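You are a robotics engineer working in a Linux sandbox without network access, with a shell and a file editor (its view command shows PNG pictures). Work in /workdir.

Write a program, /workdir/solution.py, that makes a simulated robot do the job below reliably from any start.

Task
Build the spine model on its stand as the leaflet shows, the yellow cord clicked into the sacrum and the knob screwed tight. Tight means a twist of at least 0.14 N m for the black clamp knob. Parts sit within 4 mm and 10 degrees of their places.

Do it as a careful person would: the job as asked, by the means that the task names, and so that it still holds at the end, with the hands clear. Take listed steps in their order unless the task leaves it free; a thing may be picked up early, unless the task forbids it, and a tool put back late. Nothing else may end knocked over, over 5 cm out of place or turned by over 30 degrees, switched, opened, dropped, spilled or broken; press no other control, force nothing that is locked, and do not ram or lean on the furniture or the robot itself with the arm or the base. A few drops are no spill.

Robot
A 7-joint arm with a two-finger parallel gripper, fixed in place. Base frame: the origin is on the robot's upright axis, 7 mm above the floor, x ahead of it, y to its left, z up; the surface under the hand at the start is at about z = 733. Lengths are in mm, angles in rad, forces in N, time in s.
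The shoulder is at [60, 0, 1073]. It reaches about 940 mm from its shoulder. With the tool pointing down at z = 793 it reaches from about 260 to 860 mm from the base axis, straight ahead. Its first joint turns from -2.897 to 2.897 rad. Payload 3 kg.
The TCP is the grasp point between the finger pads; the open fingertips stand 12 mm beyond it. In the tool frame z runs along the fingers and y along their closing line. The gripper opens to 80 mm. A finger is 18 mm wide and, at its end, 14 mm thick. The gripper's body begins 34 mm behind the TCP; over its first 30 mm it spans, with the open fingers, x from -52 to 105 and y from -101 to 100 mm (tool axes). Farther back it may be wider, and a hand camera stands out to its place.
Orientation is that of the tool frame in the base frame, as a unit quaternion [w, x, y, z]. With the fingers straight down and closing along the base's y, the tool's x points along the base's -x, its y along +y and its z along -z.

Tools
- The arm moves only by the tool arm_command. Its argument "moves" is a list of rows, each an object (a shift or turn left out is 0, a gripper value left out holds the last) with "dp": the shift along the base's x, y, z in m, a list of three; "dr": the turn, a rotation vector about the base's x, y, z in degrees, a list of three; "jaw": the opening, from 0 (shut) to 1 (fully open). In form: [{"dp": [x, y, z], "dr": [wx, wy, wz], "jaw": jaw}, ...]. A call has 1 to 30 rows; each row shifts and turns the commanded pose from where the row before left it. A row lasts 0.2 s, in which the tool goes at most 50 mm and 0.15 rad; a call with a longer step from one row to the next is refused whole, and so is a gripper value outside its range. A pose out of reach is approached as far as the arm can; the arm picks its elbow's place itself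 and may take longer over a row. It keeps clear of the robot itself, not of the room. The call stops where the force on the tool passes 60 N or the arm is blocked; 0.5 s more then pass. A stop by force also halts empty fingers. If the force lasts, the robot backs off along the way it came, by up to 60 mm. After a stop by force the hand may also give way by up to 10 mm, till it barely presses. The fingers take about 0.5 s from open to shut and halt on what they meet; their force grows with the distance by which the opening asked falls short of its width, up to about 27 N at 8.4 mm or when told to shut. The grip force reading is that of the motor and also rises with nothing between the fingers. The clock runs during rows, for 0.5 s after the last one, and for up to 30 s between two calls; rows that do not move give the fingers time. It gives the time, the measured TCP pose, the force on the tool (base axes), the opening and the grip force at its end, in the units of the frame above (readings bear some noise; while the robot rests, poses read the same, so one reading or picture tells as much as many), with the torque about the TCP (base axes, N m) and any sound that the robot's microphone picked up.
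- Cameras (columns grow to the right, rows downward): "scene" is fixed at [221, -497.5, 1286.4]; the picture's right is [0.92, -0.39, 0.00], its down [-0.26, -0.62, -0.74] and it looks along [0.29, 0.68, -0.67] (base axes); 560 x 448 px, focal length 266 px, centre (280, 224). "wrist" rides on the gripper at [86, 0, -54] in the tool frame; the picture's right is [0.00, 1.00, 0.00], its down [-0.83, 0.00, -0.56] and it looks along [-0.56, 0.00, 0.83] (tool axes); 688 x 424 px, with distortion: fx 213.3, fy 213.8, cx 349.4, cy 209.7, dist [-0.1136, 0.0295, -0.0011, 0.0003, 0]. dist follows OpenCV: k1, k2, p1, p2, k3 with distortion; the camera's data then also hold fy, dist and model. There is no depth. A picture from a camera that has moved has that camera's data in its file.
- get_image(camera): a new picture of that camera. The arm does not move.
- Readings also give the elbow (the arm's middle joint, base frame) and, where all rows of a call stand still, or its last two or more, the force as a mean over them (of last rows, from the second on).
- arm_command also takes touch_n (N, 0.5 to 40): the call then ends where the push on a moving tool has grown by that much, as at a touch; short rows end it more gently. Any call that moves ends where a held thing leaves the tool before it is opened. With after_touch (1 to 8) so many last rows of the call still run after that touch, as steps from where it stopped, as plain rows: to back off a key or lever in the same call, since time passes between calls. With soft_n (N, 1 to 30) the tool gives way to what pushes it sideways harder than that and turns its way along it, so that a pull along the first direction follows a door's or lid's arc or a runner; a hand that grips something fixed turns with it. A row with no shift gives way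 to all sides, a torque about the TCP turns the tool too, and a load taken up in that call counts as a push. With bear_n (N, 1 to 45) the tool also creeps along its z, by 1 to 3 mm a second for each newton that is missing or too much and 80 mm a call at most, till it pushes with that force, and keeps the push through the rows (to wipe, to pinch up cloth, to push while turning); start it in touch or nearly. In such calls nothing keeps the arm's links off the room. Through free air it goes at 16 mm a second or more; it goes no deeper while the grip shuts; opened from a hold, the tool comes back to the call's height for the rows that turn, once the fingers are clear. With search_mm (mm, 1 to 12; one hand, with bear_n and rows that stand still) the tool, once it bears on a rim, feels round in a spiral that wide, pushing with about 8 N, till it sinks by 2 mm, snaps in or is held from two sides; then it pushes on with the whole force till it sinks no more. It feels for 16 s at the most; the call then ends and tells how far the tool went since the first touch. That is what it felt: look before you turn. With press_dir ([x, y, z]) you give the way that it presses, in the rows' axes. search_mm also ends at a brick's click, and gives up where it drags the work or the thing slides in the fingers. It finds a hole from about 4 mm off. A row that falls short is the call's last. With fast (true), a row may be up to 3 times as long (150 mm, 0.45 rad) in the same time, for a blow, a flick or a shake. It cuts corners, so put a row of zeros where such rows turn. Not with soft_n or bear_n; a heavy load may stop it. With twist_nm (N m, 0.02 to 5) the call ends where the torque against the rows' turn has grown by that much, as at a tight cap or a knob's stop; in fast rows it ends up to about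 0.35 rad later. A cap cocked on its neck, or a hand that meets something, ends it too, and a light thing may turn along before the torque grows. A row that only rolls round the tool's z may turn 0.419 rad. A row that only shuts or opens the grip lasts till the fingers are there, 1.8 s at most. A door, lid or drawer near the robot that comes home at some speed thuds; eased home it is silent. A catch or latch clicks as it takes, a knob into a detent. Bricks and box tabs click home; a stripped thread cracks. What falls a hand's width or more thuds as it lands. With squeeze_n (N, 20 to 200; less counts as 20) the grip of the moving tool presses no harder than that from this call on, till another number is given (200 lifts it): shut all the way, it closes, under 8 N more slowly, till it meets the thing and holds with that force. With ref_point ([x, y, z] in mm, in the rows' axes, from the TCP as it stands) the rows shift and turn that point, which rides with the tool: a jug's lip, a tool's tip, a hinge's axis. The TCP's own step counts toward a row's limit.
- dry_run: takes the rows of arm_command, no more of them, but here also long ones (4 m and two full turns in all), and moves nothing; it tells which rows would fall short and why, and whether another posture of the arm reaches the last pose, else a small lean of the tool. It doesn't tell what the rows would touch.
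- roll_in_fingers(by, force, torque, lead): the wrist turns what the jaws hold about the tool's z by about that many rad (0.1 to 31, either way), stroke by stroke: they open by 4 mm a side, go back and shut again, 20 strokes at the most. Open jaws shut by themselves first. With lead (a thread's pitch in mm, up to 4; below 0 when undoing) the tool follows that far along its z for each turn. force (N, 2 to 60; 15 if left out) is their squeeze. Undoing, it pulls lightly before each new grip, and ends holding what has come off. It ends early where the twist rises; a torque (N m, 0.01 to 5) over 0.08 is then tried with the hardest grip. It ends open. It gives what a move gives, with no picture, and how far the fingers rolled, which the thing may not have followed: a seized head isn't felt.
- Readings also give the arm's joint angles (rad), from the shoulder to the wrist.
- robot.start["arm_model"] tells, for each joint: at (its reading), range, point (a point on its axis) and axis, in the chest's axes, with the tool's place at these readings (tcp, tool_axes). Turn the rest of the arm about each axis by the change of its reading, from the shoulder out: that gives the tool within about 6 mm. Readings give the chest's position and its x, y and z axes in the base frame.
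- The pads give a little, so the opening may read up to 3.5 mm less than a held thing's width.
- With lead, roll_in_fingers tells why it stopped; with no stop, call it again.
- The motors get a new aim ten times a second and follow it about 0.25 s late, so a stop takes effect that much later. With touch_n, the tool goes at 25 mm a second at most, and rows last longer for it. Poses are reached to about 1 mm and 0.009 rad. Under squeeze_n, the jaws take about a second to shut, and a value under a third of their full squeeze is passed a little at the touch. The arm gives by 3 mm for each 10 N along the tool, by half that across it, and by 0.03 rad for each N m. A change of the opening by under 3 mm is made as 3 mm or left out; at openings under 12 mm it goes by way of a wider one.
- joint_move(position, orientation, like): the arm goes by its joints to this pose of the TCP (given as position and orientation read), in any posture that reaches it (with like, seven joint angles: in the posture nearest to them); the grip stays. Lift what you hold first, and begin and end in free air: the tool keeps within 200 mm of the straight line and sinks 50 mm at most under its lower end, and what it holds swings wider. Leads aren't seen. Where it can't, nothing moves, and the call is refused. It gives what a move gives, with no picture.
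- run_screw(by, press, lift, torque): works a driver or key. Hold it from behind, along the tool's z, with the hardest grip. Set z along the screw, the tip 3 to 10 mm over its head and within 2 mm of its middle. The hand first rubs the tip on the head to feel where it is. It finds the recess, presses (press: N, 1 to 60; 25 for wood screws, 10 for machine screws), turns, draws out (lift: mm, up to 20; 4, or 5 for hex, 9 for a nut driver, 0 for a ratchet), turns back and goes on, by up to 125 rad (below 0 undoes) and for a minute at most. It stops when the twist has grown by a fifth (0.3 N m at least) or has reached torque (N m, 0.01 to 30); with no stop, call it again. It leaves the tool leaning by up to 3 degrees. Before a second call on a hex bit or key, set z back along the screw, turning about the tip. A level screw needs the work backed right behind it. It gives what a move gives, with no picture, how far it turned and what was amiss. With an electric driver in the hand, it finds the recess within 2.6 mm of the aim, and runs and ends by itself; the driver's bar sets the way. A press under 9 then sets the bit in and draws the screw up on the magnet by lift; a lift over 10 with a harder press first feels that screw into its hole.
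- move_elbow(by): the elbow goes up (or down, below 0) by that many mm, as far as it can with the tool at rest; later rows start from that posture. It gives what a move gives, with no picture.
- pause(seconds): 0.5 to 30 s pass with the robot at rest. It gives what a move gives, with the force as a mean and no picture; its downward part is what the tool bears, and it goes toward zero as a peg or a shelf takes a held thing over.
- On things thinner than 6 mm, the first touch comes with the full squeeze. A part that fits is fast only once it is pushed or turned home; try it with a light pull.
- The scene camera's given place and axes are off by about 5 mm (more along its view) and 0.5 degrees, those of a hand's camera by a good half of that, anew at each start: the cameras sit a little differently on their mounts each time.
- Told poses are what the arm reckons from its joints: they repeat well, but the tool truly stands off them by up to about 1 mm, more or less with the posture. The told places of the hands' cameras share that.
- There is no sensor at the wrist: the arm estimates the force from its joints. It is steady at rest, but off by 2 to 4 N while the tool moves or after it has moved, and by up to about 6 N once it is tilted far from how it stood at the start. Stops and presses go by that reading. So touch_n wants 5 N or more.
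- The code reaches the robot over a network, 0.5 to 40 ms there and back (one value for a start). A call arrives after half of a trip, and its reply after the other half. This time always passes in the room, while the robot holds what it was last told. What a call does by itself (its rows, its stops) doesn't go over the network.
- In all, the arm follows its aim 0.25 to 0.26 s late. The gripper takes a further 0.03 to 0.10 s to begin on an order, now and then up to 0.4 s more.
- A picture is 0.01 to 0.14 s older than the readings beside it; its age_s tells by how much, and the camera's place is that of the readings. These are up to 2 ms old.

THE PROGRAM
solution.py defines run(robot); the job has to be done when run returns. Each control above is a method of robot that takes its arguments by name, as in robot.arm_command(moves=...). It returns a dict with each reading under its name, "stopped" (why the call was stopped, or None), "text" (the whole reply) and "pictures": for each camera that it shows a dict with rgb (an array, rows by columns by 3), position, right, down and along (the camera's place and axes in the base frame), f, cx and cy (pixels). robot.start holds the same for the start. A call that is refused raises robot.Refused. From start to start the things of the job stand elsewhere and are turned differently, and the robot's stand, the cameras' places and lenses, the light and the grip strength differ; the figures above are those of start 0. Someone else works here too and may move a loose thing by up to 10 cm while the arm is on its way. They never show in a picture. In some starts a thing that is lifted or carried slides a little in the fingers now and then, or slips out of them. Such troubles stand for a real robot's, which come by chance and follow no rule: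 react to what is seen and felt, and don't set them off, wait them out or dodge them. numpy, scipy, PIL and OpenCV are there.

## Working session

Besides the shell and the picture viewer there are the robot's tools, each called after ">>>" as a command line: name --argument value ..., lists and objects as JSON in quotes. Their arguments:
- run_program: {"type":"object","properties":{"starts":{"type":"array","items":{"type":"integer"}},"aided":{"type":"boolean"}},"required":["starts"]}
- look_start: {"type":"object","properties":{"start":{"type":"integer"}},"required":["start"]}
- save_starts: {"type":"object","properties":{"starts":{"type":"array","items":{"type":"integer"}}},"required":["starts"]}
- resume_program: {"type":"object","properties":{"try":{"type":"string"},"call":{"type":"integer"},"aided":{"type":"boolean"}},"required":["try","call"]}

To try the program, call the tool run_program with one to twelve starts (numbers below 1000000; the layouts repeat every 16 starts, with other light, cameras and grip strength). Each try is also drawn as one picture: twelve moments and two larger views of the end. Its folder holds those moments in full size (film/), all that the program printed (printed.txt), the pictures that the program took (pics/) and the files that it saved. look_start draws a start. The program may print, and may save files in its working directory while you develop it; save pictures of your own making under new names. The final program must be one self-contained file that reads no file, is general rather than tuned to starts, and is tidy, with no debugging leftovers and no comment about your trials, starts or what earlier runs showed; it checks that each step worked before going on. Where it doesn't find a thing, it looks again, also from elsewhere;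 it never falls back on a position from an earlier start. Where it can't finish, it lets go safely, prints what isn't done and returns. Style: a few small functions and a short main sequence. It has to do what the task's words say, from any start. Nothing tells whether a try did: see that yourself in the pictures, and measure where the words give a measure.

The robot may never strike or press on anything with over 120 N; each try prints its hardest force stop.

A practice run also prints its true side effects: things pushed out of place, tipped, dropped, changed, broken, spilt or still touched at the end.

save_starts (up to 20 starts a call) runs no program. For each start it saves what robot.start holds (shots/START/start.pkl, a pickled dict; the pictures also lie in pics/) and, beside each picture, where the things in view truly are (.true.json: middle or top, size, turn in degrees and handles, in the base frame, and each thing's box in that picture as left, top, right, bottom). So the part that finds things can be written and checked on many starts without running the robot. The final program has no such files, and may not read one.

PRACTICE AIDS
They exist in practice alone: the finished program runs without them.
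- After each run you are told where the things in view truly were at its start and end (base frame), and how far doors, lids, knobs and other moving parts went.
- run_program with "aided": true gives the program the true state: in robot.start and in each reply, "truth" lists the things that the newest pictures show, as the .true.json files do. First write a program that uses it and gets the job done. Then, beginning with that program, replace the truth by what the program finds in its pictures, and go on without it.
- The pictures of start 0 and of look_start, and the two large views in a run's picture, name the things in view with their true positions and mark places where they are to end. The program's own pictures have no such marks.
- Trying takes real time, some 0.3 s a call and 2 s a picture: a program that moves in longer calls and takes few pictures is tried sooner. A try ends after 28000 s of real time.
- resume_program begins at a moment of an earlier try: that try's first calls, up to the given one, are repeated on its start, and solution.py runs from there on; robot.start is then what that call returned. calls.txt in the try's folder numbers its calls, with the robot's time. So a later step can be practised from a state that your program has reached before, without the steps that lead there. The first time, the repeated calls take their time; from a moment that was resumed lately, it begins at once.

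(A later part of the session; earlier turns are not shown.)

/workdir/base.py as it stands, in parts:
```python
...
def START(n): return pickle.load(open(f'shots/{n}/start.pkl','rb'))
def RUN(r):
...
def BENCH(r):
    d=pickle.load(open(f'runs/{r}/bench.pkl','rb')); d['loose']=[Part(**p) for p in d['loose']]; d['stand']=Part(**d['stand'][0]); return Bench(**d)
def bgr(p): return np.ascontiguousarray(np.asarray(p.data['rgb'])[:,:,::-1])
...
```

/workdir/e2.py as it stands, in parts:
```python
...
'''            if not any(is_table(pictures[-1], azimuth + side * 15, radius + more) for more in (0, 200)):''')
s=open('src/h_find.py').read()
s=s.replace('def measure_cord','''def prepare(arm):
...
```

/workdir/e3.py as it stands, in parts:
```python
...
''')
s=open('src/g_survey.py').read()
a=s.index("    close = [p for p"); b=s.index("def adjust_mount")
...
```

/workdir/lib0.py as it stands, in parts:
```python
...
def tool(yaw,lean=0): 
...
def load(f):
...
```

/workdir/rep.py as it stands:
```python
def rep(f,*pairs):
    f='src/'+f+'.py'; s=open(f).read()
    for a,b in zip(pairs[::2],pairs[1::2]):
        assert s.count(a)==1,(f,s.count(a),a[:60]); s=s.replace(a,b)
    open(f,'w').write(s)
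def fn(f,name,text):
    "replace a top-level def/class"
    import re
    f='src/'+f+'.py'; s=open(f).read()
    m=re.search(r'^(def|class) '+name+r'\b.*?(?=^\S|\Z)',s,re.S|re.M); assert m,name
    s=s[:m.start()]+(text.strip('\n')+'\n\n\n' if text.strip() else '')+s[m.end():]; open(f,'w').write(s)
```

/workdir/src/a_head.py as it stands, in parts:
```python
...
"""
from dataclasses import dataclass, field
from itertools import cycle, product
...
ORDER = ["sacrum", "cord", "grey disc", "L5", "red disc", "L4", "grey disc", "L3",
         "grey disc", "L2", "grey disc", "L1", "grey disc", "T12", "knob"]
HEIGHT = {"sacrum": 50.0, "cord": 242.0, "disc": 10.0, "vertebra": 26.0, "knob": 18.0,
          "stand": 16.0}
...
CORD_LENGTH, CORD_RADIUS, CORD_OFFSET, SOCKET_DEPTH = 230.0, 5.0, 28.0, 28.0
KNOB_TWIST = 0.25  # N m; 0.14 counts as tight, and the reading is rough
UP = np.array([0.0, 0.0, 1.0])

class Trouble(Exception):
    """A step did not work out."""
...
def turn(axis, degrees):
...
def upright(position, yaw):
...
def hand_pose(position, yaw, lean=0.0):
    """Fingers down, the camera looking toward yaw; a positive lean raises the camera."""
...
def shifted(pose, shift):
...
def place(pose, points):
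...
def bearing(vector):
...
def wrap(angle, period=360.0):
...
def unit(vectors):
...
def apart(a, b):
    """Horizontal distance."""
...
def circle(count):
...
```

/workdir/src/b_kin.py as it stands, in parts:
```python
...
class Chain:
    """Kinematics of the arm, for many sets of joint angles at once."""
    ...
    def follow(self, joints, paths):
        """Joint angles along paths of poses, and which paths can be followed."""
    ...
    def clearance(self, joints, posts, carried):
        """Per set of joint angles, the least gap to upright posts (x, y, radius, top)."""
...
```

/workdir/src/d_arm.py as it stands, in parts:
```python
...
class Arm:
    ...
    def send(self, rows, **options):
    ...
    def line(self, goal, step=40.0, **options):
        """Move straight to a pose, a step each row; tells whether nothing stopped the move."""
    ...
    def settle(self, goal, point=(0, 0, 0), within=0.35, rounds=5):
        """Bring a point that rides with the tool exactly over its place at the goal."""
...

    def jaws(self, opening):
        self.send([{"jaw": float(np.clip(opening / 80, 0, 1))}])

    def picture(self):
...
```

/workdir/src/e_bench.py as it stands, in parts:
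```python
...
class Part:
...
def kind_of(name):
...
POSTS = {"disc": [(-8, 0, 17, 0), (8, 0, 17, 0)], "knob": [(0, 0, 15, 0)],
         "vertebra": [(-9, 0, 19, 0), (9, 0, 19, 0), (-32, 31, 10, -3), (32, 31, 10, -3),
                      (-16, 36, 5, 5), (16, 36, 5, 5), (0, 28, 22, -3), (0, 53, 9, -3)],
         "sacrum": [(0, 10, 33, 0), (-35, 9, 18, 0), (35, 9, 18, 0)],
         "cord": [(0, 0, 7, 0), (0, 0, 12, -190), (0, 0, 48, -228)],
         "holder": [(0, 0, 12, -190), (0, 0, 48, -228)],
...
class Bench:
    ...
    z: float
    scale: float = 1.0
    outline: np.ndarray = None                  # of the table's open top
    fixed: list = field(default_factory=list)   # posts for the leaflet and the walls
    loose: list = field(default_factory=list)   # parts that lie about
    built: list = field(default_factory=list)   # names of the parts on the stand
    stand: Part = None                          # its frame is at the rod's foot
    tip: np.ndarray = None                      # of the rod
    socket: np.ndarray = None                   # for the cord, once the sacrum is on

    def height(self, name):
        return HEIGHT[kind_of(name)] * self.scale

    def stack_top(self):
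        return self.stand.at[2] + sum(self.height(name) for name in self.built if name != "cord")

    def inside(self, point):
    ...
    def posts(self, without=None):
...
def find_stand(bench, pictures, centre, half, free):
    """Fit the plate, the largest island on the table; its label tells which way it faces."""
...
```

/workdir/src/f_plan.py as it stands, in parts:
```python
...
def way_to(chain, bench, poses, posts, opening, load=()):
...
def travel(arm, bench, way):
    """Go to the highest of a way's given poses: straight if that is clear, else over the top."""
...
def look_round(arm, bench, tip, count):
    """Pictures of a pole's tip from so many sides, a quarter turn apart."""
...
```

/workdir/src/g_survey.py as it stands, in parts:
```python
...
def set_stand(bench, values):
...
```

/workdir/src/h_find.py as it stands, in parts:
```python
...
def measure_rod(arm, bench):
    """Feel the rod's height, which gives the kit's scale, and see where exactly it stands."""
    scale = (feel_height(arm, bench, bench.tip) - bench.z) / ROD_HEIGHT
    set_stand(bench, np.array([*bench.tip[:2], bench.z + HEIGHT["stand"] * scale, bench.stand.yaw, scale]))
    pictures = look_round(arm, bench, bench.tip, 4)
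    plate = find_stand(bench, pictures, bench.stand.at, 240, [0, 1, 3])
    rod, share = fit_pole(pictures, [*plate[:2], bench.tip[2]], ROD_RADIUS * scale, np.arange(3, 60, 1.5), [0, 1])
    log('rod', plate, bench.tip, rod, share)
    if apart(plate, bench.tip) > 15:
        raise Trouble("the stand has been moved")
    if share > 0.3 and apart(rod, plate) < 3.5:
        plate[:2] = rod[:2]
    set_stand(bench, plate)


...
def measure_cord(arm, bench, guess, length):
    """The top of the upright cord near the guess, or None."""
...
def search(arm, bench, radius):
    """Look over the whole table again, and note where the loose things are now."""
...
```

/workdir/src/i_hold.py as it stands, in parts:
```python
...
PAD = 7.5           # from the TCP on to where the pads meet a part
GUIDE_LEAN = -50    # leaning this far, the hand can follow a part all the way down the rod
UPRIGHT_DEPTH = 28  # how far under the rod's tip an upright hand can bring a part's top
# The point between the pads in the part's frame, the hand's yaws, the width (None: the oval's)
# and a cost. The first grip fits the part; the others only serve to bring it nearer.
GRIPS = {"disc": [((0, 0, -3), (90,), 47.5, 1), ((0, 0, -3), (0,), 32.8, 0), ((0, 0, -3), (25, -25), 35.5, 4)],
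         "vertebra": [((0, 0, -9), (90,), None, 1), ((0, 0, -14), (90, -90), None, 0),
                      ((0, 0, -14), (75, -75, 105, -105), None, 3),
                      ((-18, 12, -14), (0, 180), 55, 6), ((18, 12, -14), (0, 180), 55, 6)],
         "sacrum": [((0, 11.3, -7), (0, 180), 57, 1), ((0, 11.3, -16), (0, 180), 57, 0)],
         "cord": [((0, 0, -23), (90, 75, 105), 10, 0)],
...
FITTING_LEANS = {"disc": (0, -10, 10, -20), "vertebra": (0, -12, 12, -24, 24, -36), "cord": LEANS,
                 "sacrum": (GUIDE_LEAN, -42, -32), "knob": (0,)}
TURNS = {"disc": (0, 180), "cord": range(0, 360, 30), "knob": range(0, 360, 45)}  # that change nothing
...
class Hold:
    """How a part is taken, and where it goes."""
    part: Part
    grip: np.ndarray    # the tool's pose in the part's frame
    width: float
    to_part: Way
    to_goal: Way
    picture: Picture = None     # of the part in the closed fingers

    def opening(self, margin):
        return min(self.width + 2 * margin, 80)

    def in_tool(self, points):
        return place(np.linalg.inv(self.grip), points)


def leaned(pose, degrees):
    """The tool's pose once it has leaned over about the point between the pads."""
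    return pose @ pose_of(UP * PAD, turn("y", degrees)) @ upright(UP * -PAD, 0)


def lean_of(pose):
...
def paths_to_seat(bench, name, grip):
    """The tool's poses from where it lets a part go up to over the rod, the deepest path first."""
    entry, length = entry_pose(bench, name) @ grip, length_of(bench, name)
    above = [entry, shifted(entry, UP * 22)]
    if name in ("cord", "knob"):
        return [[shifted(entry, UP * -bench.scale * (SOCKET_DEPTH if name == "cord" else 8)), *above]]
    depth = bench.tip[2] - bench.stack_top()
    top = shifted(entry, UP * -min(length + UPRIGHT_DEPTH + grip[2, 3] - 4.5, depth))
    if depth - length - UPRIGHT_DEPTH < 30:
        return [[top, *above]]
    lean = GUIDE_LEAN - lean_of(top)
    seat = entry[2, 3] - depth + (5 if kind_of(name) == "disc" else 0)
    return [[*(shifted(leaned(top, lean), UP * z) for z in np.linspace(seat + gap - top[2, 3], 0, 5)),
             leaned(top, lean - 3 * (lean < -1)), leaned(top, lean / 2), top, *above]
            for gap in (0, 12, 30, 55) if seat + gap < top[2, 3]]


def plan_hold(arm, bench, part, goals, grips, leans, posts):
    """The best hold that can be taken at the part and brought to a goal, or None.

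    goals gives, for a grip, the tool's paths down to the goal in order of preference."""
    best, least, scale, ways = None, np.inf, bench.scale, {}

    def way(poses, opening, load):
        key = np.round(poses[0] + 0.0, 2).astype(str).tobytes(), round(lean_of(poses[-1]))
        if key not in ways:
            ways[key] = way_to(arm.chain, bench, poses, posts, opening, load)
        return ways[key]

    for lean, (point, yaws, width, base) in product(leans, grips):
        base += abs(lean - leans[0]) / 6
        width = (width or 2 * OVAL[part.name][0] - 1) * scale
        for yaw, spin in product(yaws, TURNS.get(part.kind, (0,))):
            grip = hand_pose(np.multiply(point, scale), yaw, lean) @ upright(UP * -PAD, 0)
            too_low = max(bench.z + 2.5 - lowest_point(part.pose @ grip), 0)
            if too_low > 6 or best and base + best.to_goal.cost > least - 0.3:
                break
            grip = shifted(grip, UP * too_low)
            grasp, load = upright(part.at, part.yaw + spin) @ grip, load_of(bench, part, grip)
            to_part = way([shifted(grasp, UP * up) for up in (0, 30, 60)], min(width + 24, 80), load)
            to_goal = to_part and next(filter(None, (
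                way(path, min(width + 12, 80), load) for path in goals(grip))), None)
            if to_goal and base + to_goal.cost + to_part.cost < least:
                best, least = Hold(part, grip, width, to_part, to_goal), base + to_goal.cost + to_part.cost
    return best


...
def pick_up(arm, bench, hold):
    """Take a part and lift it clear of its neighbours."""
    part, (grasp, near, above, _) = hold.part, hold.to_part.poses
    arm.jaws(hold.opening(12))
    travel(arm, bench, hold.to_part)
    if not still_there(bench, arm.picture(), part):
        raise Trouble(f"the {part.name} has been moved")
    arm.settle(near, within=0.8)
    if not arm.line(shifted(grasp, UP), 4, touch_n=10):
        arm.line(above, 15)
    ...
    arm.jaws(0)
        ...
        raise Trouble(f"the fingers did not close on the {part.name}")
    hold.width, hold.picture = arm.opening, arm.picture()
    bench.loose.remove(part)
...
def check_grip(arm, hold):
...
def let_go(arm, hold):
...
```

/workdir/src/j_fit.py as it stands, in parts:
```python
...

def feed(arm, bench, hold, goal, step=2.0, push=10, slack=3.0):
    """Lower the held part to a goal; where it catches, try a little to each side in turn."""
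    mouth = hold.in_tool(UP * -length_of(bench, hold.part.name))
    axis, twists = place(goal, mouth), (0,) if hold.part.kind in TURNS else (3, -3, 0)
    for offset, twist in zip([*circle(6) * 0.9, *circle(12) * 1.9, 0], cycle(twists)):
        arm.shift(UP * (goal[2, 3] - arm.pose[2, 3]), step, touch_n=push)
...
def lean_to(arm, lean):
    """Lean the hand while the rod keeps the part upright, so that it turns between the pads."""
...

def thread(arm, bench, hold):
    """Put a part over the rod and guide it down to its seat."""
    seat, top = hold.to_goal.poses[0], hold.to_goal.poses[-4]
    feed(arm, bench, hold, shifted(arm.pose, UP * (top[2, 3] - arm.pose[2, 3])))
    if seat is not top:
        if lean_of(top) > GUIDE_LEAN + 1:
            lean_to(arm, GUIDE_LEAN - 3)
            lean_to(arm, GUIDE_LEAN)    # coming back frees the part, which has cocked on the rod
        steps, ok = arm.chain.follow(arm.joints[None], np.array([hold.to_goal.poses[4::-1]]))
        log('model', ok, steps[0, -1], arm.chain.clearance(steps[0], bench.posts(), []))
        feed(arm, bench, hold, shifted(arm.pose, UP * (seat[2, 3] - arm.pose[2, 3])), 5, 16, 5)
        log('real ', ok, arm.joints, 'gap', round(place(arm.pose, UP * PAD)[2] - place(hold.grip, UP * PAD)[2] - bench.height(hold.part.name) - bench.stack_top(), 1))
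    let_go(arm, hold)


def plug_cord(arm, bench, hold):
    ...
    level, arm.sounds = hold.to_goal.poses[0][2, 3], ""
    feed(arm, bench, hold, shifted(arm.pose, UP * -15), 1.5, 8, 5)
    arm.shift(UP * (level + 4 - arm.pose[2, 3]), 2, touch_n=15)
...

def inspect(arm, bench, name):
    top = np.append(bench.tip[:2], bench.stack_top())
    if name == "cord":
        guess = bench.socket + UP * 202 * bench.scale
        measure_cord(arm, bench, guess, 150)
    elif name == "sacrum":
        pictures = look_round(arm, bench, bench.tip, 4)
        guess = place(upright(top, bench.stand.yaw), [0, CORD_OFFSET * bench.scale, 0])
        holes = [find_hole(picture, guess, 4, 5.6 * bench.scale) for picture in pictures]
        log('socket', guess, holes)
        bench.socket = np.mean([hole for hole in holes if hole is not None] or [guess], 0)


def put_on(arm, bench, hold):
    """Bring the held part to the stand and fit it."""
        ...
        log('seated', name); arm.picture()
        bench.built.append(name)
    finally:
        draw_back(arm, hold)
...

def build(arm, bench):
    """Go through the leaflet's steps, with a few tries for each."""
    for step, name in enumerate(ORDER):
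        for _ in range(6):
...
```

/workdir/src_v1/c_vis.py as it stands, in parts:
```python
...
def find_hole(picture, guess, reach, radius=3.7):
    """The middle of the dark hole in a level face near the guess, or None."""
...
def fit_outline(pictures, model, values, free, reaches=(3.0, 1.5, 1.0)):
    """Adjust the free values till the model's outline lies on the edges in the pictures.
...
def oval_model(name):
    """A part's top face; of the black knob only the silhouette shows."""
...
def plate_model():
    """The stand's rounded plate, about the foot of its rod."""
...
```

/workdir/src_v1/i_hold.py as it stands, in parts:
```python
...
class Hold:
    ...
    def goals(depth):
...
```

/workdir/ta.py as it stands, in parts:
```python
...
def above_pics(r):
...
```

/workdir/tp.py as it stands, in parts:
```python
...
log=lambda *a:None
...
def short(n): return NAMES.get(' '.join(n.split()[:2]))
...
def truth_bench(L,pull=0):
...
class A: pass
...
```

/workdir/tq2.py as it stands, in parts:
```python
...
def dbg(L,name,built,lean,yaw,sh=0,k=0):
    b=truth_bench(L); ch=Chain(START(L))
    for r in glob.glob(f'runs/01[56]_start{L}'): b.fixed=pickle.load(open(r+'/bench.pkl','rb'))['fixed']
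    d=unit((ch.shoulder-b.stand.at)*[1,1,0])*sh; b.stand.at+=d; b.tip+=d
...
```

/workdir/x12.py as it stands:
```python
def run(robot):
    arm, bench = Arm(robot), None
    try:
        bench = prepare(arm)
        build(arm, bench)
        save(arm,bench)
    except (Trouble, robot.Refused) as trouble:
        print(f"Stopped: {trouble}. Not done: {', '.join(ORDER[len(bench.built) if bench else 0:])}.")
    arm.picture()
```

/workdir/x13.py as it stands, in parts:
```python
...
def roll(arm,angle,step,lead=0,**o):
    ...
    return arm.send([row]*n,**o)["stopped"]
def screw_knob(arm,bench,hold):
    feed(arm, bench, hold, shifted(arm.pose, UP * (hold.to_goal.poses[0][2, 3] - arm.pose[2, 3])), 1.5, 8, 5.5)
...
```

```bash
cd /workdir && cat > tc.py <<'E'
from ta import *
from tp import short
for r in sys.argv[1:]:
    P=RUN(r); b=BENCH(r); print(r)
    G=[re.search(r'\[(.*)\] (\S+)',l) for l in open(f'runs/{r}/log.txt') if l.startswith('grip')]
    L=open(f'runs/{r}/log.txt').read()
    for n,g,k in above_pics(r):
        if kind_of(n) not in('disc','vertebra'): continue
        m=re.findall(r'grip .*?\[(.*?)\] (\S+)\n   pic %d\n'%g,L)[-1]
        grip=hand_pose(np.array(m[0].split(),float),90,float(m[1])); s=n[:2]
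        for p in (P[g],P[k],P[k+1]):
            pose=p.tool@np.linalg.inv(grip); t=min((t for t in p.truth if short(t['name'])==n),key=lambda t:np.linalg.norm(t['centre']-p.tool[:3,3]),default=None)
            hy=bearing(p.tool[:3,1])-180
            s+=' | true %5.1f t%d'%(wrap(t['yaw']-hy,180),t['tilt']) if t else ' | none'
            if p.n==k+1: s+=' hand %.1f'%wrap(hy-b.stand.yaw); break
            v,sh=fit_outline([p],oval_model(n),[*pose[:3,3],hy,b.scale],[0,1,2,3],(3,1.5,1))
            s+=' fit %5.1f %s %.2f'%(wrap(v[3]-hy,180),((v[:3]-pose[:3,3])@pose[:3,:3]).round(1),sh)
        print(s)
E
python tc.py 021_start5 021_start0
```

```text
021_start5
gr | true   0.3 t0 fit  -1.5 [-0.6  1.6 -1.1] 0.74 | true   1.0 t0 fit   1.1 [ 0.2  3.1 -2.6] 0.93 | true   1.0 t0 hand -0.4
L5 | true  -0.3 t0 fit  -2.2 [ 0.1  1.7 -0.9] 0.76 | true  -0.1 t0 fit  -2.6 [ 0.  -0.1 -0. ] 0.38 | true   0.1 t0 hand 0.5
re | true   0.2 t0 fit  -6.2 [0.9 0.4 0.3] 0.75 | true   0.7 t0 fit   0.0 [-0.2  3.5 -2.1] 0.84 | true   0.8 t0 hand -0.2
L4 | true   0.2 t0 fit   1.4 [-0.8 -0.9  0.4] 0.89 | true  -0.6 t1 fit   0.6 [-0.4  0.2 -0.5] 0.82 | true   5.6 t0 hand 0.0
gr | true  -0.7 t0 fit  -5.8 [ 0.4  1.7 -0.7] 0.76 | true  -0.3 t0 fit  -7.0 [-1.7  0.6  0. ] 0.67 | true  -3.7 t0 hand 0.2
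L3 | true   1.7 t0 fit   1.7 [-1.1  0.3  0.4] 0.61 | true   1.4 t0 fit   5.5 [-1.5  0.6  0.1] 0.83 | true   6.8 t0 hand -0.2
gr | true   0.9 t0 fit   0.5 [-0.2  1.6 -1.2] 0.89 | true   0.8 t0 fit   0.5 [-0.1  3.4 -2.4] 0.98 | true   1.1 t0 hand -0.5
L2 | true   0.3 t0 fit   2.6 [-0.4  0.5 -0.3] 0.97 | true   0.7 t1 fit   2.3 [-0.4  1.  -0.8] 0.83 | true   5.9 t0 hand -0.3
gr | true   0.5 t0 fit -13.2 [ 1.5 -1.1  0.5] 0.59 | true   0.4 t0 fit  -0.6 [-0.2  2.7 -2.1] 0.91 | true   1.0 t0 hand -0.4
L1 | true   0.9 t0 fit   1.4 [ 0.2  0.4 -0.2] 0.74 | true   0.7 t0 fit   7.7 [-1.8  1.9 -1.2] 0.73 | true  -4.2 t0 hand -0.2
gr | true  -0.6 t0 fit  -1.6 [-0.4  2.4 -1.2] 0.91 | true  -0.0 t0 fit   0.3 [ 0.   2.9 -1.9] 0.96 | true  -0.5 t0 hand 0.0
T1 | true   1.6 t0 fit   1.4 [-0.4  1.6 -0.5] 0.83 | true   1.7 t0 fit  10.8 [-1.7  5.4 -2.6] 0.78 | true   1.1 t0 hand 0.5
021_start0
gr | true   1.0 t0 fit  -0.2 [-0.   3.3 -0.9] 0.82 | true   0.5 t0 fit   0.6 [-0.4  3.7 -1. ] 0.98 | true   0.0 t0 hand 0.6
L5 | true   0.7 t0 fit   0.7 [0.2 0.4 0.9] 0.63 | true   0.5 t0 fit  -0.2 [-0.8 -0.8  1. ] 0.59 | true  -0.1 t0 hand 2.7
re | true   3.2 t0 fit   3.6 [-0.1  2.2 -0.3] 0.98 | true   3.7 t0 fit   4.1 [-0.5  1.5 -0.2] 1.00 | true   4.5 t0 hand 0.1
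L4 | true   0.2 t0 fit  -0.5 [ 0.  -0.7  0.6] 0.68 | true   0.3 t0 fit  -2.7 [ 0.2  1.3 -0.3] 0.62 | true  -1.1 t0 hand -0.3
gr | true   0.9 t0 fit  -0.9 [-0.3  0.2  0.4] 0.79 | true   1.5 t1 fit  -1.4 [-0.3  1.  -0.2] 0.88 | true   0.1 t0 hand 0.5
L3 | true   0.1 t0 fit   6.1 [-1.2 -1.4  1.4] 0.62 | true  -0.3 t1 fit   0.0 [0. 0. 0.] 0.00 | true  -1.6 t0 hand 0.2
gr | true   0.6 t0 fit   2.6 [ 0.2  3.3 -0.3] 0.86 | true   0.6 t0 fit   0.0 [0. 0. 0.] 0.00 | true   0.8 t0 hand -0.1
L2 | true   1.3 t0 fit   1.6 [ 0.7 -7.5  0.7] 0.00 | true   0.7 t1 fit   0.0 [0. 0. 0.] 0.00 | true  -0.2 t0 hand -0.2
gr | true  -0.4 t0 fit  -0.3 [ 0.1  1.7 -0. ] 0.93 | true  -0.6 t0 fit  -0.9 [-0.4  0.3  0.2] 1.00 | true  -0.9 t0 hand 0.5
L1 | true   0.5 t0 fit   2.1 [-0.   0.8  0.2] 0.89 | true   1.3 t1 fit  -0.7 [-0.1  0.9  0.2] 0.83 | true   0.0 t0 hand -0.4
gr | true   2.0 t0 fit   2.6 [-0.3  2.7 -0.4] 0.91 | true   2.3 t0 fit   4.9 [-0.4  2.1 -0. ] 0.77 | true   1.9 t0 hand -0.3
T1 | true   0.6 t0 fit   2.9 [-0.6  0.2  0.8] 0.91 | true   0.3 t1 fit   1.6 [-0.4  2.2  0.4] 0.89 | true   0.8 t0 hand -0.2
```

```bash
cd /workdir && python ty.py $(ls runs | grep ^016) | cut -c5-; grep -h '^grip L\|^grip T' runs/016*/log.txt | awk '$3-$4<-2.6||$3-$4>0' | cut -c1-80; cp -r src src_v2; cat > e1.py <<'E'
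from rep import *
rep('a_head','from dataclasses import dataclass, field','from dataclasses import dataclass, field, replace',
 'KNOB_TWIST = 0.25  # N m; 0.14 counts as tight, and the reading is rough\n','')
rep('d_arm','''    def jaws(self, opening):''','''    def roll(self, degrees, step=23.0, **options):
        """Turn the hand about its own axis, clockwise as seen from behind."""
        count = 1 + int(abs(degrees) / step)
        self.send([{"dr": (self.pose[:3, 2] * degrees / count).tolist()}] * count, **options)

    def jaws(self, opening):''')
rep('e_bench','''    socket: np.ndarray = None ''','''    rod_offset: np.ndarray = None               # of the tip from where the plate's outline puts it
    socket: np.ndarray = None ''')
rep('g_survey','''    if share > 0.3 and apart(rod, plate) < 3.5:
        plate[:2] = rod[:2]
    set_stand(bench, plate)
''','''    bench.rod_offset = (rod - plate)[:2] * (share > 0.3 and apart(rod, plate) < 3.5)
    set_stand(bench, plate + [*bench.rod_offset, 0, 0, 0])


def stand_seen(bench, pictures, yaw):
    """The stand's place, yaw and scale in new pictures; a light stand gets nudged by the work."""
    values, share = fit_outline(pictures, plate_model(), [*bench.stand.at, yaw, bench.scale], [0, 1, 3], (12, 6, 3, 2))
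    if share < 0.4:
        values = find_stand(bench, pictures, bench.stand.at, 240, [0, 1, 3])
    values = values + [*bench.rod_offset, 0, 0, 0]
    log('stand', values[:2] - bench.tip[:2], round(values[3] - bench.stand.yaw, 1), round(share, 2))
    return values


def check_stand(arm, bench):
    """Look at the stand from all sides and note where it is now; returns the pictures."""
    for _ in range(3):
        pictures = look_round(arm, bench, bench.tip, 4)
        values = stand_seen(bench, pictures, bench.stand.yaw)
        moved = max(apart(values, bench.tip), abs(wrap(values[3] - bench.stand.yaw)))
        if moved > 0.6:
            set_stand(bench, values)
        if moved < 10:
            return pictures
    raise Trouble("the stand does not keep its place")
''')
rep('i_hold','''GUIDE_LEAN = -50    # leaning this far, the hand can follow a part all the way down the rod
''','''GUIDE_LEAN = -50    # leaning this far, the hand can follow a part all the way down the rod
FLAT_LEAN = 65      # and so it can leaning this far the other way, with the camera on top
''','(GUIDE_LEAN, -42, -32)','(GUIDE_LEAN, -42, FLAT_LEAN, -32, 0)','(0, 180), 55, 6), ((18, 12, -14), (0, 180), 55, 6)','(0, 180), 53, 6), ((18, 12, -14), (0, 180), 53, 6)',
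'''    lean = GUIDE_LEAN - lean_of(top)
''','''    lean = GUIDE_LEAN - lean_of(top) if lean_of(top) < FLAT_LEAN - 1 else 0
''','''             leaned(top, lean - 3 * (lean < -1)), leaned(top, lean / 2), top, *above]
            for gap in (0, 12, 30, 55) if seat + gap < top[2, 3]]''','''             leaned(top, lean - 3 * (lean < -1)), leaned(top, lean * 0.75), leaned(top, lean / 2), top, *above]
            for gap in (0, 12, 30, 55, 85, 125) if seat + gap < top[2, 3]] + [[top, *above]]''',
'''        base += abs(lean - leans[0]) / 6
''','''        base += min(abs(lean - leans[0]) / 6, leans.index(lean) * 1.5)
''','''            if too_low > 6 or best and base + best.to_goal.cost > least - 0.3:''','''            if too_low > 6 or best and base + best.to_goal.cost > least - 0.3:''',
'''            to_goal = to_part and next(filter(None, (
                way(path, min(width + 12, 80), load) for path in goals(grip))), None)
            if to_goal and base + to_goal.cost + to_part.cost < least:
                best, least = Hold(part, grip, width, to_part, to_goal), base + to_goal.cost + to_part.cost
''','''            for rank, path in enumerate(goals(grip) if to_part else []):
                cost = base + to_part.cost + 2 * rank
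                to_goal = cost < least and way(path, min(width + 12, 80), load)
                if to_goal and cost + to_goal.cost < least:
                    best, least = Hold(part, grip, width, to_part, to_goal), cost + to_goal.cost
''','''    picture: Picture = None     # of the part in the closed fingers
''','','hold.width, hold.picture = arm.opening, arm.picture()','hold.width = arm.opening; arm.picture()')
fn('j_fit','thread','''
def thread(arm, bench, hold):
    """Put a part over the rod and guide it down to its seat."""
    seat, top = hold.to_goal.poses[0], hold.to_goal.poses[-4]
    feed(arm, bench, hold, top[2, 3])
    if seat is not top:
        if lean_of(top) > lean_of(seat) + 1:
            lean_to(arm, GUIDE_LEAN - 3)
            lean_to(arm, GUIDE_LEAN)    # coming back frees the part, which has cocked on the rod
        steps, ok = arm.chain.follow(arm.joints[None], np.array([hold.to_goal.poses[4::-1]]))
        log('model', ok, steps[0, -1], arm.chain.clearance(steps[0], bench.posts(), []).min())
        feed(arm, bench, hold, seat[2, 3], 5, 16, 5)
        log('real ', ok, arm.joints, 'gap', round(place(arm.pose, UP * PAD)[2] - place(hold.grip, UP * PAD)[2] - bench.height(hold.part.name) - bench.stack_top(), 1))
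    let_go(arm, hold)
''')
rep('j_fit','''def feed(arm, bench, hold, goal, step=2.0, push=10, slack=3.0):
    """Lower the held part to a goal; where it catches, try a little to each side in turn."""
''','''def feed(arm, bench, hold, level, step=2.0, push=10, slack=3.0):
    """Lower the hand to a level; where the held part catches, try a little to each side in turn."""
    goal = shifted(arm.pose, UP * (level - arm.pose[2, 3]))
''','*circle(12) * 1.9, 0]','*circle(12) * 1.9, *circle(15) * 3, 0]',
'feed(arm, bench, hold, shifted(arm.pose, UP * -15), 1.5, 8, 5)','feed(arm, bench, hold, arm.pose[2, 3] - 15, 1.5, 8, 5)')
fn('j_fit','screw_knob','''
def tighten(arm, bench, yaw, idle):
    """Turn the knob on by a stroke in small steps; tells whether it came tight.

    Then the twist rises over the idle one, or the stand turns along though it is held down."""
    twists = []
    for _ in range(STROKE // 10):
        arm.roll(10, 2.6, twist_nm=0.35)
        twists.append(arm.reply["moment"][2] - idle)
        before, yaw = yaw, stand_seen(bench, [arm.picture()], yaw - 2)[3]
        log('tighten', round(twists[-1], 2), round(yaw, 1), arm.reply['force'], knob_truth())
        if wrap(before - yaw) > 7 or any(sum(twists[-count:]) > count * twist for count, twist in TIGHT):
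            return True
    return False


def screw_knob(arm, bench, hold):
    """Run the knob down its thread stroke by stroke, bearing on it to keep the stand in place."""
    feed(arm, bench, hold, hold.to_goal.poses[0][2, 3], 1.5, 8, 5.5)
    level, places, twists = arm.pose[2, 3], [], []
    for stroke in range(12):
        let_go(arm, hold)
        arm.roll(np.degrees(arm.chain.low[6] + 0.35 - arm.joints[6]))
        places.append(stand_seen(bench, [arm.picture()], places[-1][3] if places else bench.stand.yaw))
        centre = bench.tip[:2] + (places[-1] - places[0])[:2] * (apart(places[-1], places[0]) > 0.8)
        arm.settle(hand_pose([*centre, level - stroke * STROKE / 360], bearing(arm.pose[:3, 1]) - 90))
        arm.jaws(0)
        check_grip(arm, hold)
        rest = arm.reply["force"][2]
        arm.shift(UP * -10, 2.6)
        free = np.clip(FREE_TURNS * 360 * bench.scale - stroke * STROKE, 0, STROKE)
        if free:
            arm.roll(free)
            twists.append(arm.reply["moment"][2])
        log('stroke', stroke, twists[-1], arm.reply['force'], knob_truth())
        tight = not free and tighten(arm, bench, places[-1][3], np.median(twists))
        arm.shift(UP * np.clip((arm.reply["force"][2] - rest) / 2.6, 2, 10), 2.6)
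        if tight:
            return let_go(arm, hold)
    raise Trouble("the knob did not come tight")
''')
rep('j_fit','''def feed(''','''STROKE = 270        # the wrist's turn with one grip on the knob
FREE_TURNS = 5.0    # that the knob surely makes before it seats
# Mean twists (N m) over so many rough readings that show the knob to be past 0.14 N m.
TIGHT = ((1, 0.42), (2, 0.3), (12, 0.17))


def feed(''')
fn('j_fit','inspect','''
def inspect(arm, bench, name):
    """See that a part is in its place, and note that."""
    bench.built.append(name)
    if name == "cord":
        measure_cord(arm, bench, bench.socket + UP * (CORD_LENGTH - SOCKET_DEPTH) * bench.scale, 150)
    log('inspect', name)
    pictures = check_stand(arm, bench)
    if name == "sacrum":
        guess = place(bench.stand.pose, np.array([0, CORD_OFFSET, HEIGHT[name]]) * bench.scale)
        holes = [find_hole(picture, guess, 4, 5.6 * bench.scale) for picture in pictures]
        log('socket', guess, holes)
        bench.socket = np.mean([hole for hole in holes if hole is not None] or [guess], 0)
''')
rep('j_fit','''        bench.built.append(name)
    finally:''','''    finally:''','''def build(arm, bench):
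    """Go through the leaflet's steps, with a few tries for each."""
''','''def can_guide(arm, bench):
    """Whether the arm reaches round the stand far enough to guide a vertebra down."""
    bench = replace(bench, built=ORDER[:3], loose=[part for part in bench.loose if part.name not in ORDER[:2]])
    paths = paths_to_seat(bench, "L5", hand_pose(UP * -2, 90))[:-1]
    return any(way_to(arm.chain, bench, path, bench.posts(), 66) for path in paths)


def draw_stand_in(arm, bench):
    """Slide a stand that is too far off a little nearer, by the foot of its rod."""
    if can_guide(arm, bench):
        return
    inward = bearing(arm.chain.shoulder - bench.tip)
    for aside, yaw in product((0, 20, -20, 40, -40), (90, -90, 120, -120, 180)):
        shift = turn("z", inward + aside) @ [40, 0, 0]
        stand = Part("stand", bench.stand.at + shift, bench.stand.yaw)
        grasp = hand_pose(bench.stand.at + UP * 55, inward + yaw, GUIDE_LEAN) @ upright(UP * -PAD, 0)
        way = (all(apart(part.at, place(stand.pose, (x, y, 0))) > radius + 35
                   for part in bench.loose for x, y, radius, _ in POSTS["stand"])
               and can_guide(arm, replace(bench, stand=stand, tip=bench.tip + shift))
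               and way_to(arm.chain, bench, [shifted(grasp, UP * up) for up in range(0, 301, 60)], bench.posts(), 40))
        if way:
            log('DRAW', aside, yaw)
            arm.jaws(40)
            travel(arm, bench, way)
            if arm.line(grasp, 15):
                arm.jaws(0)
                arm.shift(shift, 3)
                arm.jaws(40)
                bench.stand, bench.tip = stand, bench.tip + shift
            arm.shift(UP * (way.poses[-2][2, 3] - arm.pose[2, 3]), 20)
            return measure_rod(arm, bench)


def build(arm, bench):
    """Go through the leaflet's steps, with a few tries for each."""
    draw_stand_in(arm, bench)
''')
E
python e1.py; cat >> dbg.py <<'E'
def knob_truth():
    return [(t['name'][:5],[int(c) for c in t['centre']],int(t['yaw']),t['tilt']) for t in _TRUTH['t'] or [] if 'knob' in t['name'] or 'stand' in t['name']]
E
python tp.py 3 4 13 15 0 10 | cut -c1-400; cat > tq3.py <<'E'
from tp import *
import base
base.log=lambda *a:None
for L in range(16):
    b=truth_bench(L); arm=A(); arm.chain=Chain(START(L)); out=[]
    for r in glob.glob(f'runs/01[56]_start{L}'): b.fixed=pickle.load(open(r+'/bench.pkl','rb'))['fixed']
    d=unit((arm.chain.shoulder-b.stand.at)*[1,1,0]); t0=time.time()
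    for sh in (-10,0)+((25,30,35,40) if L==7 else ()):
        st=Part('stand',b.stand.at+d*sh,b.stand.yaw)
        out.append((sh,can_guide(arm,replace(b,stand=st,tip=b.tip+d*sh)),round(min(apart(part.at, place(st.pose, (x, y, 0)))-radius for part in b.loose for x, y, radius, _ in POSTS["stand"]))))
    print(L,'%.2f %.0f'%(b.scale,b.z),out)
E
python tq3.py
```

```text
start0 sa:2 gr:1 L5:-1 re:4 L4:2 gr:-1 L3:7 gr:0 L2:3 gr:-1 L1:-2 gr:2 T1:1
start1 sa:-1 gr:-2 L5:-2
start10 sa:0 gr:-3 L5:-3 re:1 L4:-1 gr:1 L3:-1 gr:-18 L2:-3 gr:1t180 L1:-1 gr:1 T1:-2
start11 sa:0 gr:-1 L5:-4 re:2 L4:-1 gr:-2 L3:-2 gr:0 L2:-1 gr:0 L1:-1 gr:0 T1:-2
start12 sa:1 gr:12 L5:2 re:0 L4:5 gr:-2 L3:0 gr:2 L2:-1 gr:-3 L1:2 gr:-5
start14 sa:2 gr:6 L5:2 re:-3 L4:2 gr:2 L3:7 gr:-6 L2:1 gr:-3 L1:2 gr:-1 T1:3
start2 sa:0 gr:-4 L5:1 re:-1 L4:1 gr:1 L3:1 gr:1 L2:-5 gr:-4 L1:1 gr:-1 T1:0
start3 sa:2 gr:0 L5:0 re:0 L4:8 gr:1 L3:-1 gr:1 L2:1 gr:2 L1:2 gr:1t180 T1:1
start6 sa:0 gr:1 L5:-1 re:0 L4:-1 gr:1 L3:0 gr:0 L2:9
start7 sa:0 gr:5 L5:2 re:3 L4:-3 gr:3 L3:-1 gr:2 L2:2 gr:-1 L1:0 gr:1 T1:-2
start8 sa:-1 gr:0 L5:1 re:-2 L4:-2 gr:-1 L3:0 gr:0 L2:1 gr:-5 L1:-2 gr:-1 T1:-1
start9 sa:1 gr:5 L5:3 re:2 L4:0 gr:2 L3:0 gr:-2 L2:-1 gr:-3 L1:-6 gr:-1 T1:0
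grip L5 53.0 56.6669707464844 [18.03 12.14 -7.64]
grip L5 34.0 51.81961823675647 [16.05 11.1  -7.81]
grip L5 48.8 51.81961823675647 [16.74 11.1  -7.91]
grip L5 51.5 55.501837469270335 [ 0.16 -0.43 -5.66]
3 3s sa:NOFETCH
4 2s sa:l-42(0,2) co:(0,1) gr:l10g59(3,2) L5:l12g30(0,2) re:g16(0,2) L4:(0,2) gr:(0,3) L3:l-12(2,2) gr:(0,3) L2:(0,2) gr:(0,2) L1:g27(0,0) gr:l-10g9(0,1) T1:(2,0) kn:(0,0)
13 3s sa:l-50(0,2) co:(0,1) gr:F0w32l10(0,3) L5:l-12(0,1) re:l10(0,2) L4:l-12(0,1) gr:l10(2,2) L3:g55(0,1) gr:g35(0,1) L2:g12(0,1) gr:(0,2) L1:g24(0,0) gr:g8(0,0) T1:(0,0) kn:(0,1)
15 2s sa:l-50g30(0,2) co:(0,1) gr:(2,2) L5:(0,0) re:(0,1) L4:(0,0) gr:(1,1) L3:(1,0) gr:F-5w35(0,1) L2:(0,0) gr:(0,1) L1:g25(0,0) gr:g9(0,0) T1:(0,0) kn:(0,1)
0 3s sa:l-50(0,0) co:(0,2) gr:l-10(4,1) L5:F22w55l-12(0,0) re:l-10(0,1) L4:l-12(0,0) gr:l-10(0,1) L3:l-12(0,0) gr:l-10(0,1) L2:l-24(1,0) gr:l-10(0,1) L1:g26(0,1) gr:g10(0,1) T1:(0,1) kn:(0,0)
10 2s sa:l-50(1,0) co:(0,1) gr:l10(4,1) L5:(0,0) re:(3,1) L4:(0,0) gr:(0,1) L3:l-12(0,0) gr:(0,1) L2:(0,0) gr:F0w35(0,1) L1:l-12g22(0,0) gr:F5w32g7(0,0) T1:(0,0) kn:(0,1)Traceback (most recent call last):
  File "/workdir/e1.py", line 12, in <module>
    rep('g_survey','''    if share > 0.3 and apart(rod, plate) < 3.5:
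    ~~~^^^^^^^^^^^^^^^^^^^^^^^^^^^^^^^^^^^^^^^^^^^^^^^^^^^^^^^^^^^^^^
            plate[:2] = rod[:2]
            ^^^^^^^^^^^^^^^^^^^
    ...<25 lines>...
        raise Trouble("the stand does not keep its place")
        ^^^^^^^^^^^^^^^^^^^^^^^^^^^^^^^^^^^^^^^^^^^^^^^^^^
    ''')
    ^^^^
  File "/workdir/rep.py", line 4, in rep
    assert s.count(a)==1,(f,s.count(a),a[:60]); s=s.replace(a,b)
           ^^^^^^^^^^^^^
AssertionError: ('src/g_survey.py', 0, '    if share > 0.3 and apart(rod, plate) < 3.5:\n        plat')
Traceback (most recent call last):
  File "/workdir/tq3.py", line 10, in <module>
    out.append((sh,can_guide(arm,replace(b,stand=st,tip=b.tip+d*sh)),round(min(apart(part.at, place(st.pose, (x, y, 0)))-radius for part in b.loose for x, y, radius, _ in POSTS["stand"]))))
                   ^^^^^^^^^
NameError: name 'can_guide' is not defined
```

```bash
cd /workdir && grep -n -A3 'share > 0.3 and apart' src/g_survey.py | cat -A | cut -c1-100; cp src_v2/* src/; python - <<'E'
s=open('src/g_survey.py').read(); h=open('src/h_find.py').read()
print(len(s),len(h)); print(repr(s[-200:])); print(repr(h[:200]))
E
```

```text
6038 4227
'p.median(np.abs(misses(result.x))) > 2:\n        raise Trouble("the pictures do not agree with each other")\n    for part, at in zip(parts, before + result.x[6:].reshape(-1, 3)):\n        part.at = at\n\n\n'
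'def feel_height(arm, bench, point):\n    """The true height of a surface that is believed to be at a point, by the shut fingertips."""\n    arm.jaws(0)\n    azimuth = bearing(point - arm.chain.shoulder)\n'
```

```bash
cd /workdir && sed -i "s/rep('g_survey'/rep('h_find'/" e1.py && python e1.py && python tp.py 3 4 13 15 0 10 | cut -c1-400; python tq3.py
```

```text
3 3s sa:l-42g125(2,0) co:l-5(0,4) gr:(0,2) L5:F-22w53(0,1) re:(0,1) L4:(0,1) gr:(0,1) L3:(0,1) gr:(0,1) L2:(0,1) gr:(0,1) L1:g26(1,0) gr:g10(0,1) T1:(0,0) kn:F22w28(0,1)
4 2s sa:l-42(0,2) co:(0,1) gr:l10g59(3,2) L5:l24(0,2) re:g16(0,2) L4:(0,2) gr:(0,3) L3:l-12(2,2) gr:(0,3) L2:(0,2) gr:(0,2) L1:g27(0,0) gr:l-10g9(0,1) T1:(2,0) kn:(0,0)
13 1s sa:l-50(0,2) co:(0,1) gr:F0w32(0,2) L5:(0,1) re:(0,1) L4:(0,0) gr:(2,1) L3:(0,0) gr:(0,1) L2:(0,0) gr:(0,1) L1:g24(0,0) gr:g8(0,0) T1:(0,0) kn:(0,1)
15 2s sa:l65(0,1) co:(0,1) gr:(2,2) L5:(0,0) re:(0,1) L4:(0,0) gr:(1,1) L3:(1,0) gr:F-5w35(0,1) L2:(0,0) gr:(0,1) L1:g25(0,0) gr:g9(0,0) T1:(0,0) kn:(0,1)
0 3s sa:l-50(0,0) co:(0,2) gr:l-10(4,1) L5:F22w53l-12(0,0) re:l-10(0,1) L4:l-12(0,0) gr:l-10(0,1) L3:l-12(0,0) gr:l-10(0,1) L2:l-24(1,0) gr:l-10(0,1) L1:g26(0,1) gr:g10(0,1) T1:(0,1) kn:(0,0)
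10 2s sa:l-50(1,0) co:(0,1) gr:l10(4,1) L5:(0,0) re:(3,1) L4:(0,0) gr:(0,1) L3:l-12(0,0) gr:(0,1) L2:(0,0) gr:F0w35(0,1) L1:l-12g22(0,0) gr:F5w32g7(0,0) T1:(0,0) kn:(0,1)
0 1.01 733 [(-10, False, 57), (0, False, 56)]Traceback (most recent call last):
  File "/workdir/tq3.py", line 6, in <module>
    for r in glob.glob(f'runs/01[56]_start{L}'): b.fixed=pickle.load(open(r+'/bench.pkl','rb'))['fixed']
                                                                     ~~~~^^^^^^^^^^^^^^^^^^^^^
FileNotFoundError: [Errno 2] No such file or directory: 'runs/015_start1/bench.pkl'
```

```bash
cd /workdir && sed -i "s#glob.glob(f'runs/01\[56\]_start{L}'): b.fixed=pickle.load(open(r+'/bench.pkl'#glob.glob(f'runs/*_start{L}/bench.pkl'): b.fixed=pickle.load(open(r#" tq.py tq2.py tq3.py; python - <<'E'
from tq2 import *
dbg(3,'sacrum',[],65,0); dbg(3,'sacrum',[],65,180)
b=truth_bench(3); print(b.stand,[p for p in b.loose if p.name in('sacrum','cord')])
E
```

```text
3 sacrum 65 0 7
   [-0.14  0.87  0.    0.91  1.13  1.55  1.34]  63 43 17 17 17 17 17 17 -25 -55 -55 [-0.13  1.36  0.02  0.76  1.15  1.4   1.04] [729. -79.   7. 984.]
   [-0.31  0.89  0.35  0.93  0.87  1.46  1.39]  63 43 17 17 17 17 17 17 -29 -56 -56 [-0.26  1.37  0.32  0.79  0.85  1.3   1.09] [729. -79.   7. 984.]
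   [ 0.03  0.9  -0.35  0.9   1.38  1.66  1.32]  63 43 17 17 17 17 17 17 -23 -54 -54 [-0.    1.38 -0.29  0.75  1.44  1.5   1.02] [729. -79.   7. 984.]
   [-0.52  0.99  0.8   0.96  0.5   1.35  1.49]  63 44 17 17 17 17 17 10 -37 -56 -57 [-0.42  1.45  0.7   0.82  0.44  1.21  1.19] [729. -79.   7. 984.]
   [ 0.22  1.   -0.8   0.9   1.74  1.81  1.31]  63 43 17 17 17 17 17 17 -23 -55 -55 [ 0.15  1.45 -0.69  0.76  1.83  1.63  1.03] [729. -79.   7. 984.]
   [-0.67  1.23  1.3   0.97 -0.02  1.29  1.68]  63 44 17 17 17 17 17 -5 -47 -60 -57 [-0.56  1.63  1.15  0.83 -0.09  1.17  1.35] [729. -79.   7. 984.]
   [ 0.36  1.2  -1.3   0.92  2.21  2.    1.38]  63 43 17 17 17 17 17 17 -28 -56 -56 [ 0.28  1.61 -1.16  0.79  2.31  1.79  1.09] [729. -79.   7. 984.]
3 sacrum 65 180 0
Part(name='stand', at=array([825.88,  88.53, 755.22]), yaw=-93.0) [Part(name='sacrum', at=array([484.37, 436.6 , 789.68]), yaw=83.0), Part(name='cord', at=array([729.  , -79.  , 984.29]), yaw=-4.0)]
```

View /workdir/shots/3/pics/000_scene.png

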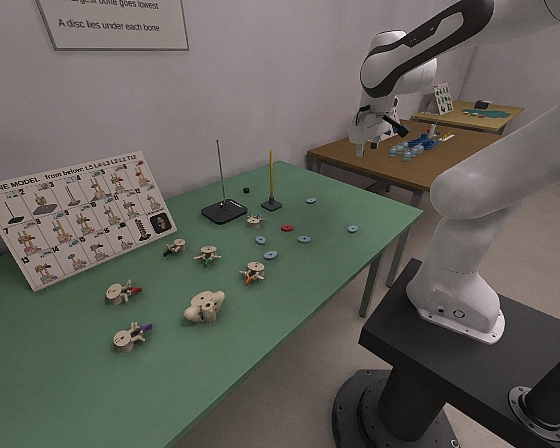

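```bash
cd /workdir && python - <<'E'
from rep import *
fn('j_fit','can_guide','''
def can_guide(arm, bench):
    """Whether the arm gets round the stand well enough to guide the lowest bones nearly home."""
    def reaches(name, built):
        then = replace(bench, built=built, loose=[part for part in bench.loose if part.name not in built])
        point, yaws, *_ = GRIPS[kind_of(name)][0]
        return any(way_to(arm.chain, then, path, then.posts(), 70)
                   for lean, yaw in product(FITTING_LEANS[kind_of(name)], yaws)
                   for path in paths_to_seat(then, name, grip_at(np.multiply(point, bench.scale), yaw, lean))[3:4])

    return reaches("sacrum", []) and reaches("L5", ORDER[:3])
''')
rep('j_fit','hand_pose(bench.stand.at + UP * 55, inward + yaw, GUIDE_LEAN) @ upright(UP * -PAD, 0)','grip_at(bench.stand.at + UP * 55, inward + yaw, GUIDE_LEAN)')
rep('i_hold','hand_pose(np.multiply(point, scale), yaw, lean) @ upright(UP * -PAD, 0)','grip_at(np.multiply(point, scale), yaw, lean)',
'def leaned(','''def grip_at(point, yaw, lean):
    return hand_pose(point, yaw, lean) @ upright(UP * -PAD, 0)


def leaned(''')
E
sed -i 's/if L==7 else/if L in (3,7) else/' tq3.py; python tq3.py; python - <<'E'
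from tq2 import *
dbg(3,'sacrum',[],65,180,40);dbg(3,'sacrum',[],-50,0,40)
E
```

```text
0 1.01 733 [(-10, True, 57), (0, True, 56)]
1 0.98 744 [(-10, True, 79), (0, True, 70)]
2 1.02 745 [(-10, True, 52), (0, True, 42)]
3 1.01 739 [(-10, False, 88), (0, False, 79), (25, False, 55), (30, False, 50), (35, True, 46), (40, True, 41)]
4 1.02 742 [(-10, True, 42), (0, True, 52)]
5 1.05 741 [(-10, True, 105), (0, True, 106)]
6 1.01 740 [(-10, True, 47), (0, True, 52)]
7 1.09 748 [(-10, False, 71), (0, False, 81), (25, False, 64), (30, False, 60), (35, False, 55), (40, True, 50)]
8 0.98 743 [(-10, True, 53), (0, True, 54)]
9 1.02 734 [(-10, True, 54), (0, True, 57)]
10 0.94 742 [(-10, True, 77), (0, True, 87)]
11 0.93 735 [(-10, True, 37), (0, True, 47)]
12 0.97 738 [(-10, False, 60), (0, True, 60)]
13 0.97 740 [(-10, True, 57), (0, True, 47)]
14 1.03 745 [(-10, True, 61), (0, True, 59)]
15 0.99 739 [(-10, False, 68), (0, True, 70)]
3 sacrum 65 180 0
3 sacrum -50 0 0
```

```bash
cd /workdir && python - <<'E'
from rep import *
fn('j_fit','can_guide','''
def can_guide(arm, bench, shift):
    """Whether, with the stand shifted, the hand can guide the lowest bones nearly home."""
    shift = shift + 6 * unit((bench.tip - arm.chain.shoulder) * [1, 1, 0])

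    def reaches(name, built):
        then = replace(bench, built=built, loose=[part for part in bench.loose if part.name not in built],
                       stand=replace(bench.stand, at=bench.stand.at + shift), tip=bench.tip + shift)
        point, yaws, *_ = GRIPS[kind_of(name)][0]
        return any(way_to(arm.chain, then, path, then.posts(), 70)
                   for lean, yaw in product(FITTING_LEANS[kind_of(name)], yaws)
                   for path in paths_to_seat(then, name, grip_at(np.multiply(point, bench.scale), yaw, lean))[3:4])

    return reaches("sacrum", []) and reaches("L5", ORDER[:3])
''')
fn('j_fit','draw_stand_in','''
def draw_stand_in(arm, bench):
    """Slide a stand that is too far off a little nearer, by the foot of its rod."""
    def is_free(shift):
        return all(apart(part.at, place(bench.stand.pose, (x, y, 0)) + shift) > radius + 30
                   for part in bench.loose for x, y, radius, _ in POSTS["stand"])

    inward = bearing(arm.chain.shoulder - bench.tip)
    shifts = [turn("z", inward + aside) @ [by, 0, 0] for by in (20, 35, 47, 65) for aside in (0, 20, -20)]
    shift = next((shift for shift in [0 * UP, *filter(is_free, shifts)] if can_guide(arm, bench, shift)), 0 * UP)
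    grasps = [grip_at(bench.stand.at + UP * 60, inward + yaw, GUIDE_LEAN) for yaw in (120, -120, 90, -90, 180)]
    ways = (way_to(arm.chain, bench, [shifted(grasp, UP * up) for up in range(0, 301, 60)], bench.posts(), 40)
            for grasp in grasps)
    way = shift.any() and next(filter(None, ways), None)
    log('DRAW', shift, bool(way))
    if way:
        arm.jaws(40)
        travel(arm, bench, way)
        if arm.line(way.poses[0], 15):
            arm.jaws(0)
            arm.shift(shift, 3)
            arm.jaws(40)
            bench.stand.at, bench.tip = bench.stand.at + shift, bench.tip + shift
        arm.shift(UP * (way.poses[-2][2, 3] - arm.pose[2, 3]), 20)
        check_stand(arm, bench)
''')
E
cat > tq3.py <<'E'
from tp import *
import base
class Stop(Exception): pass
def lg(*a):
    if a[0]=='DRAW': raise Stop(a)
base.log=lg
for L in range(16):
    b=truth_bench(L); arm=A(); arm.chain=Chain(START(L)); out=[]; t0=time.time()
    for r in glob.glob(f'runs/*_start{L}/bench.pkl'): b.fixed=pickle.load(open(r,'rb'))['fixed']
    try: draw_stand_in(arm,b)
    except Stop as s: print(L,'%.1f'%(time.time()-t0),s)
E
python tq3.py; cat src/*.py dbg.py x12.py > solution.py; python -m pyflakes solution.py 2>&1 | head
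```

```text
0 0.1 ('DRAW', array([0., 0., 0.]), False)
1 0.1 ('DRAW', array([0., 0., 0.]), False)
2 0.1 ('DRAW', array([0., 0., 0.]), False)
3 0.7 ('DRAW', array([-46.69,  -5.4 ,   0.  ]), True)
4 0.1 ('DRAW', array([0., 0., 0.]), False)
5 0.1 ('DRAW', array([0., 0., 0.]), False)
6 0.1 ('DRAW', array([0., 0., 0.]), False)
7 1.1 ('DRAW', array([-46.71,   5.25,   0.  ]), True)
8 0.1 ('DRAW', array([0., 0., 0.]), False)
9 0.1 ('DRAW', array([0., 0., 0.]), False)
10 0.1 ('DRAW', array([0., 0., 0.]), False)
11 0.1 ('DRAW', array([0., 0., 0.]), False)
12 0.3 ('DRAW', array([-19.89,   2.14,   0.  ]), True)
13 0.1 ('DRAW', array([0., 0., 0.]), False)
14 0.1 ('DRAW', array([0., 0., 0.]), False)
15 0.2 ('DRAW', array([-19.78,  -2.96,   0.  ]), True)
python3.13: No module named pyflakes
```

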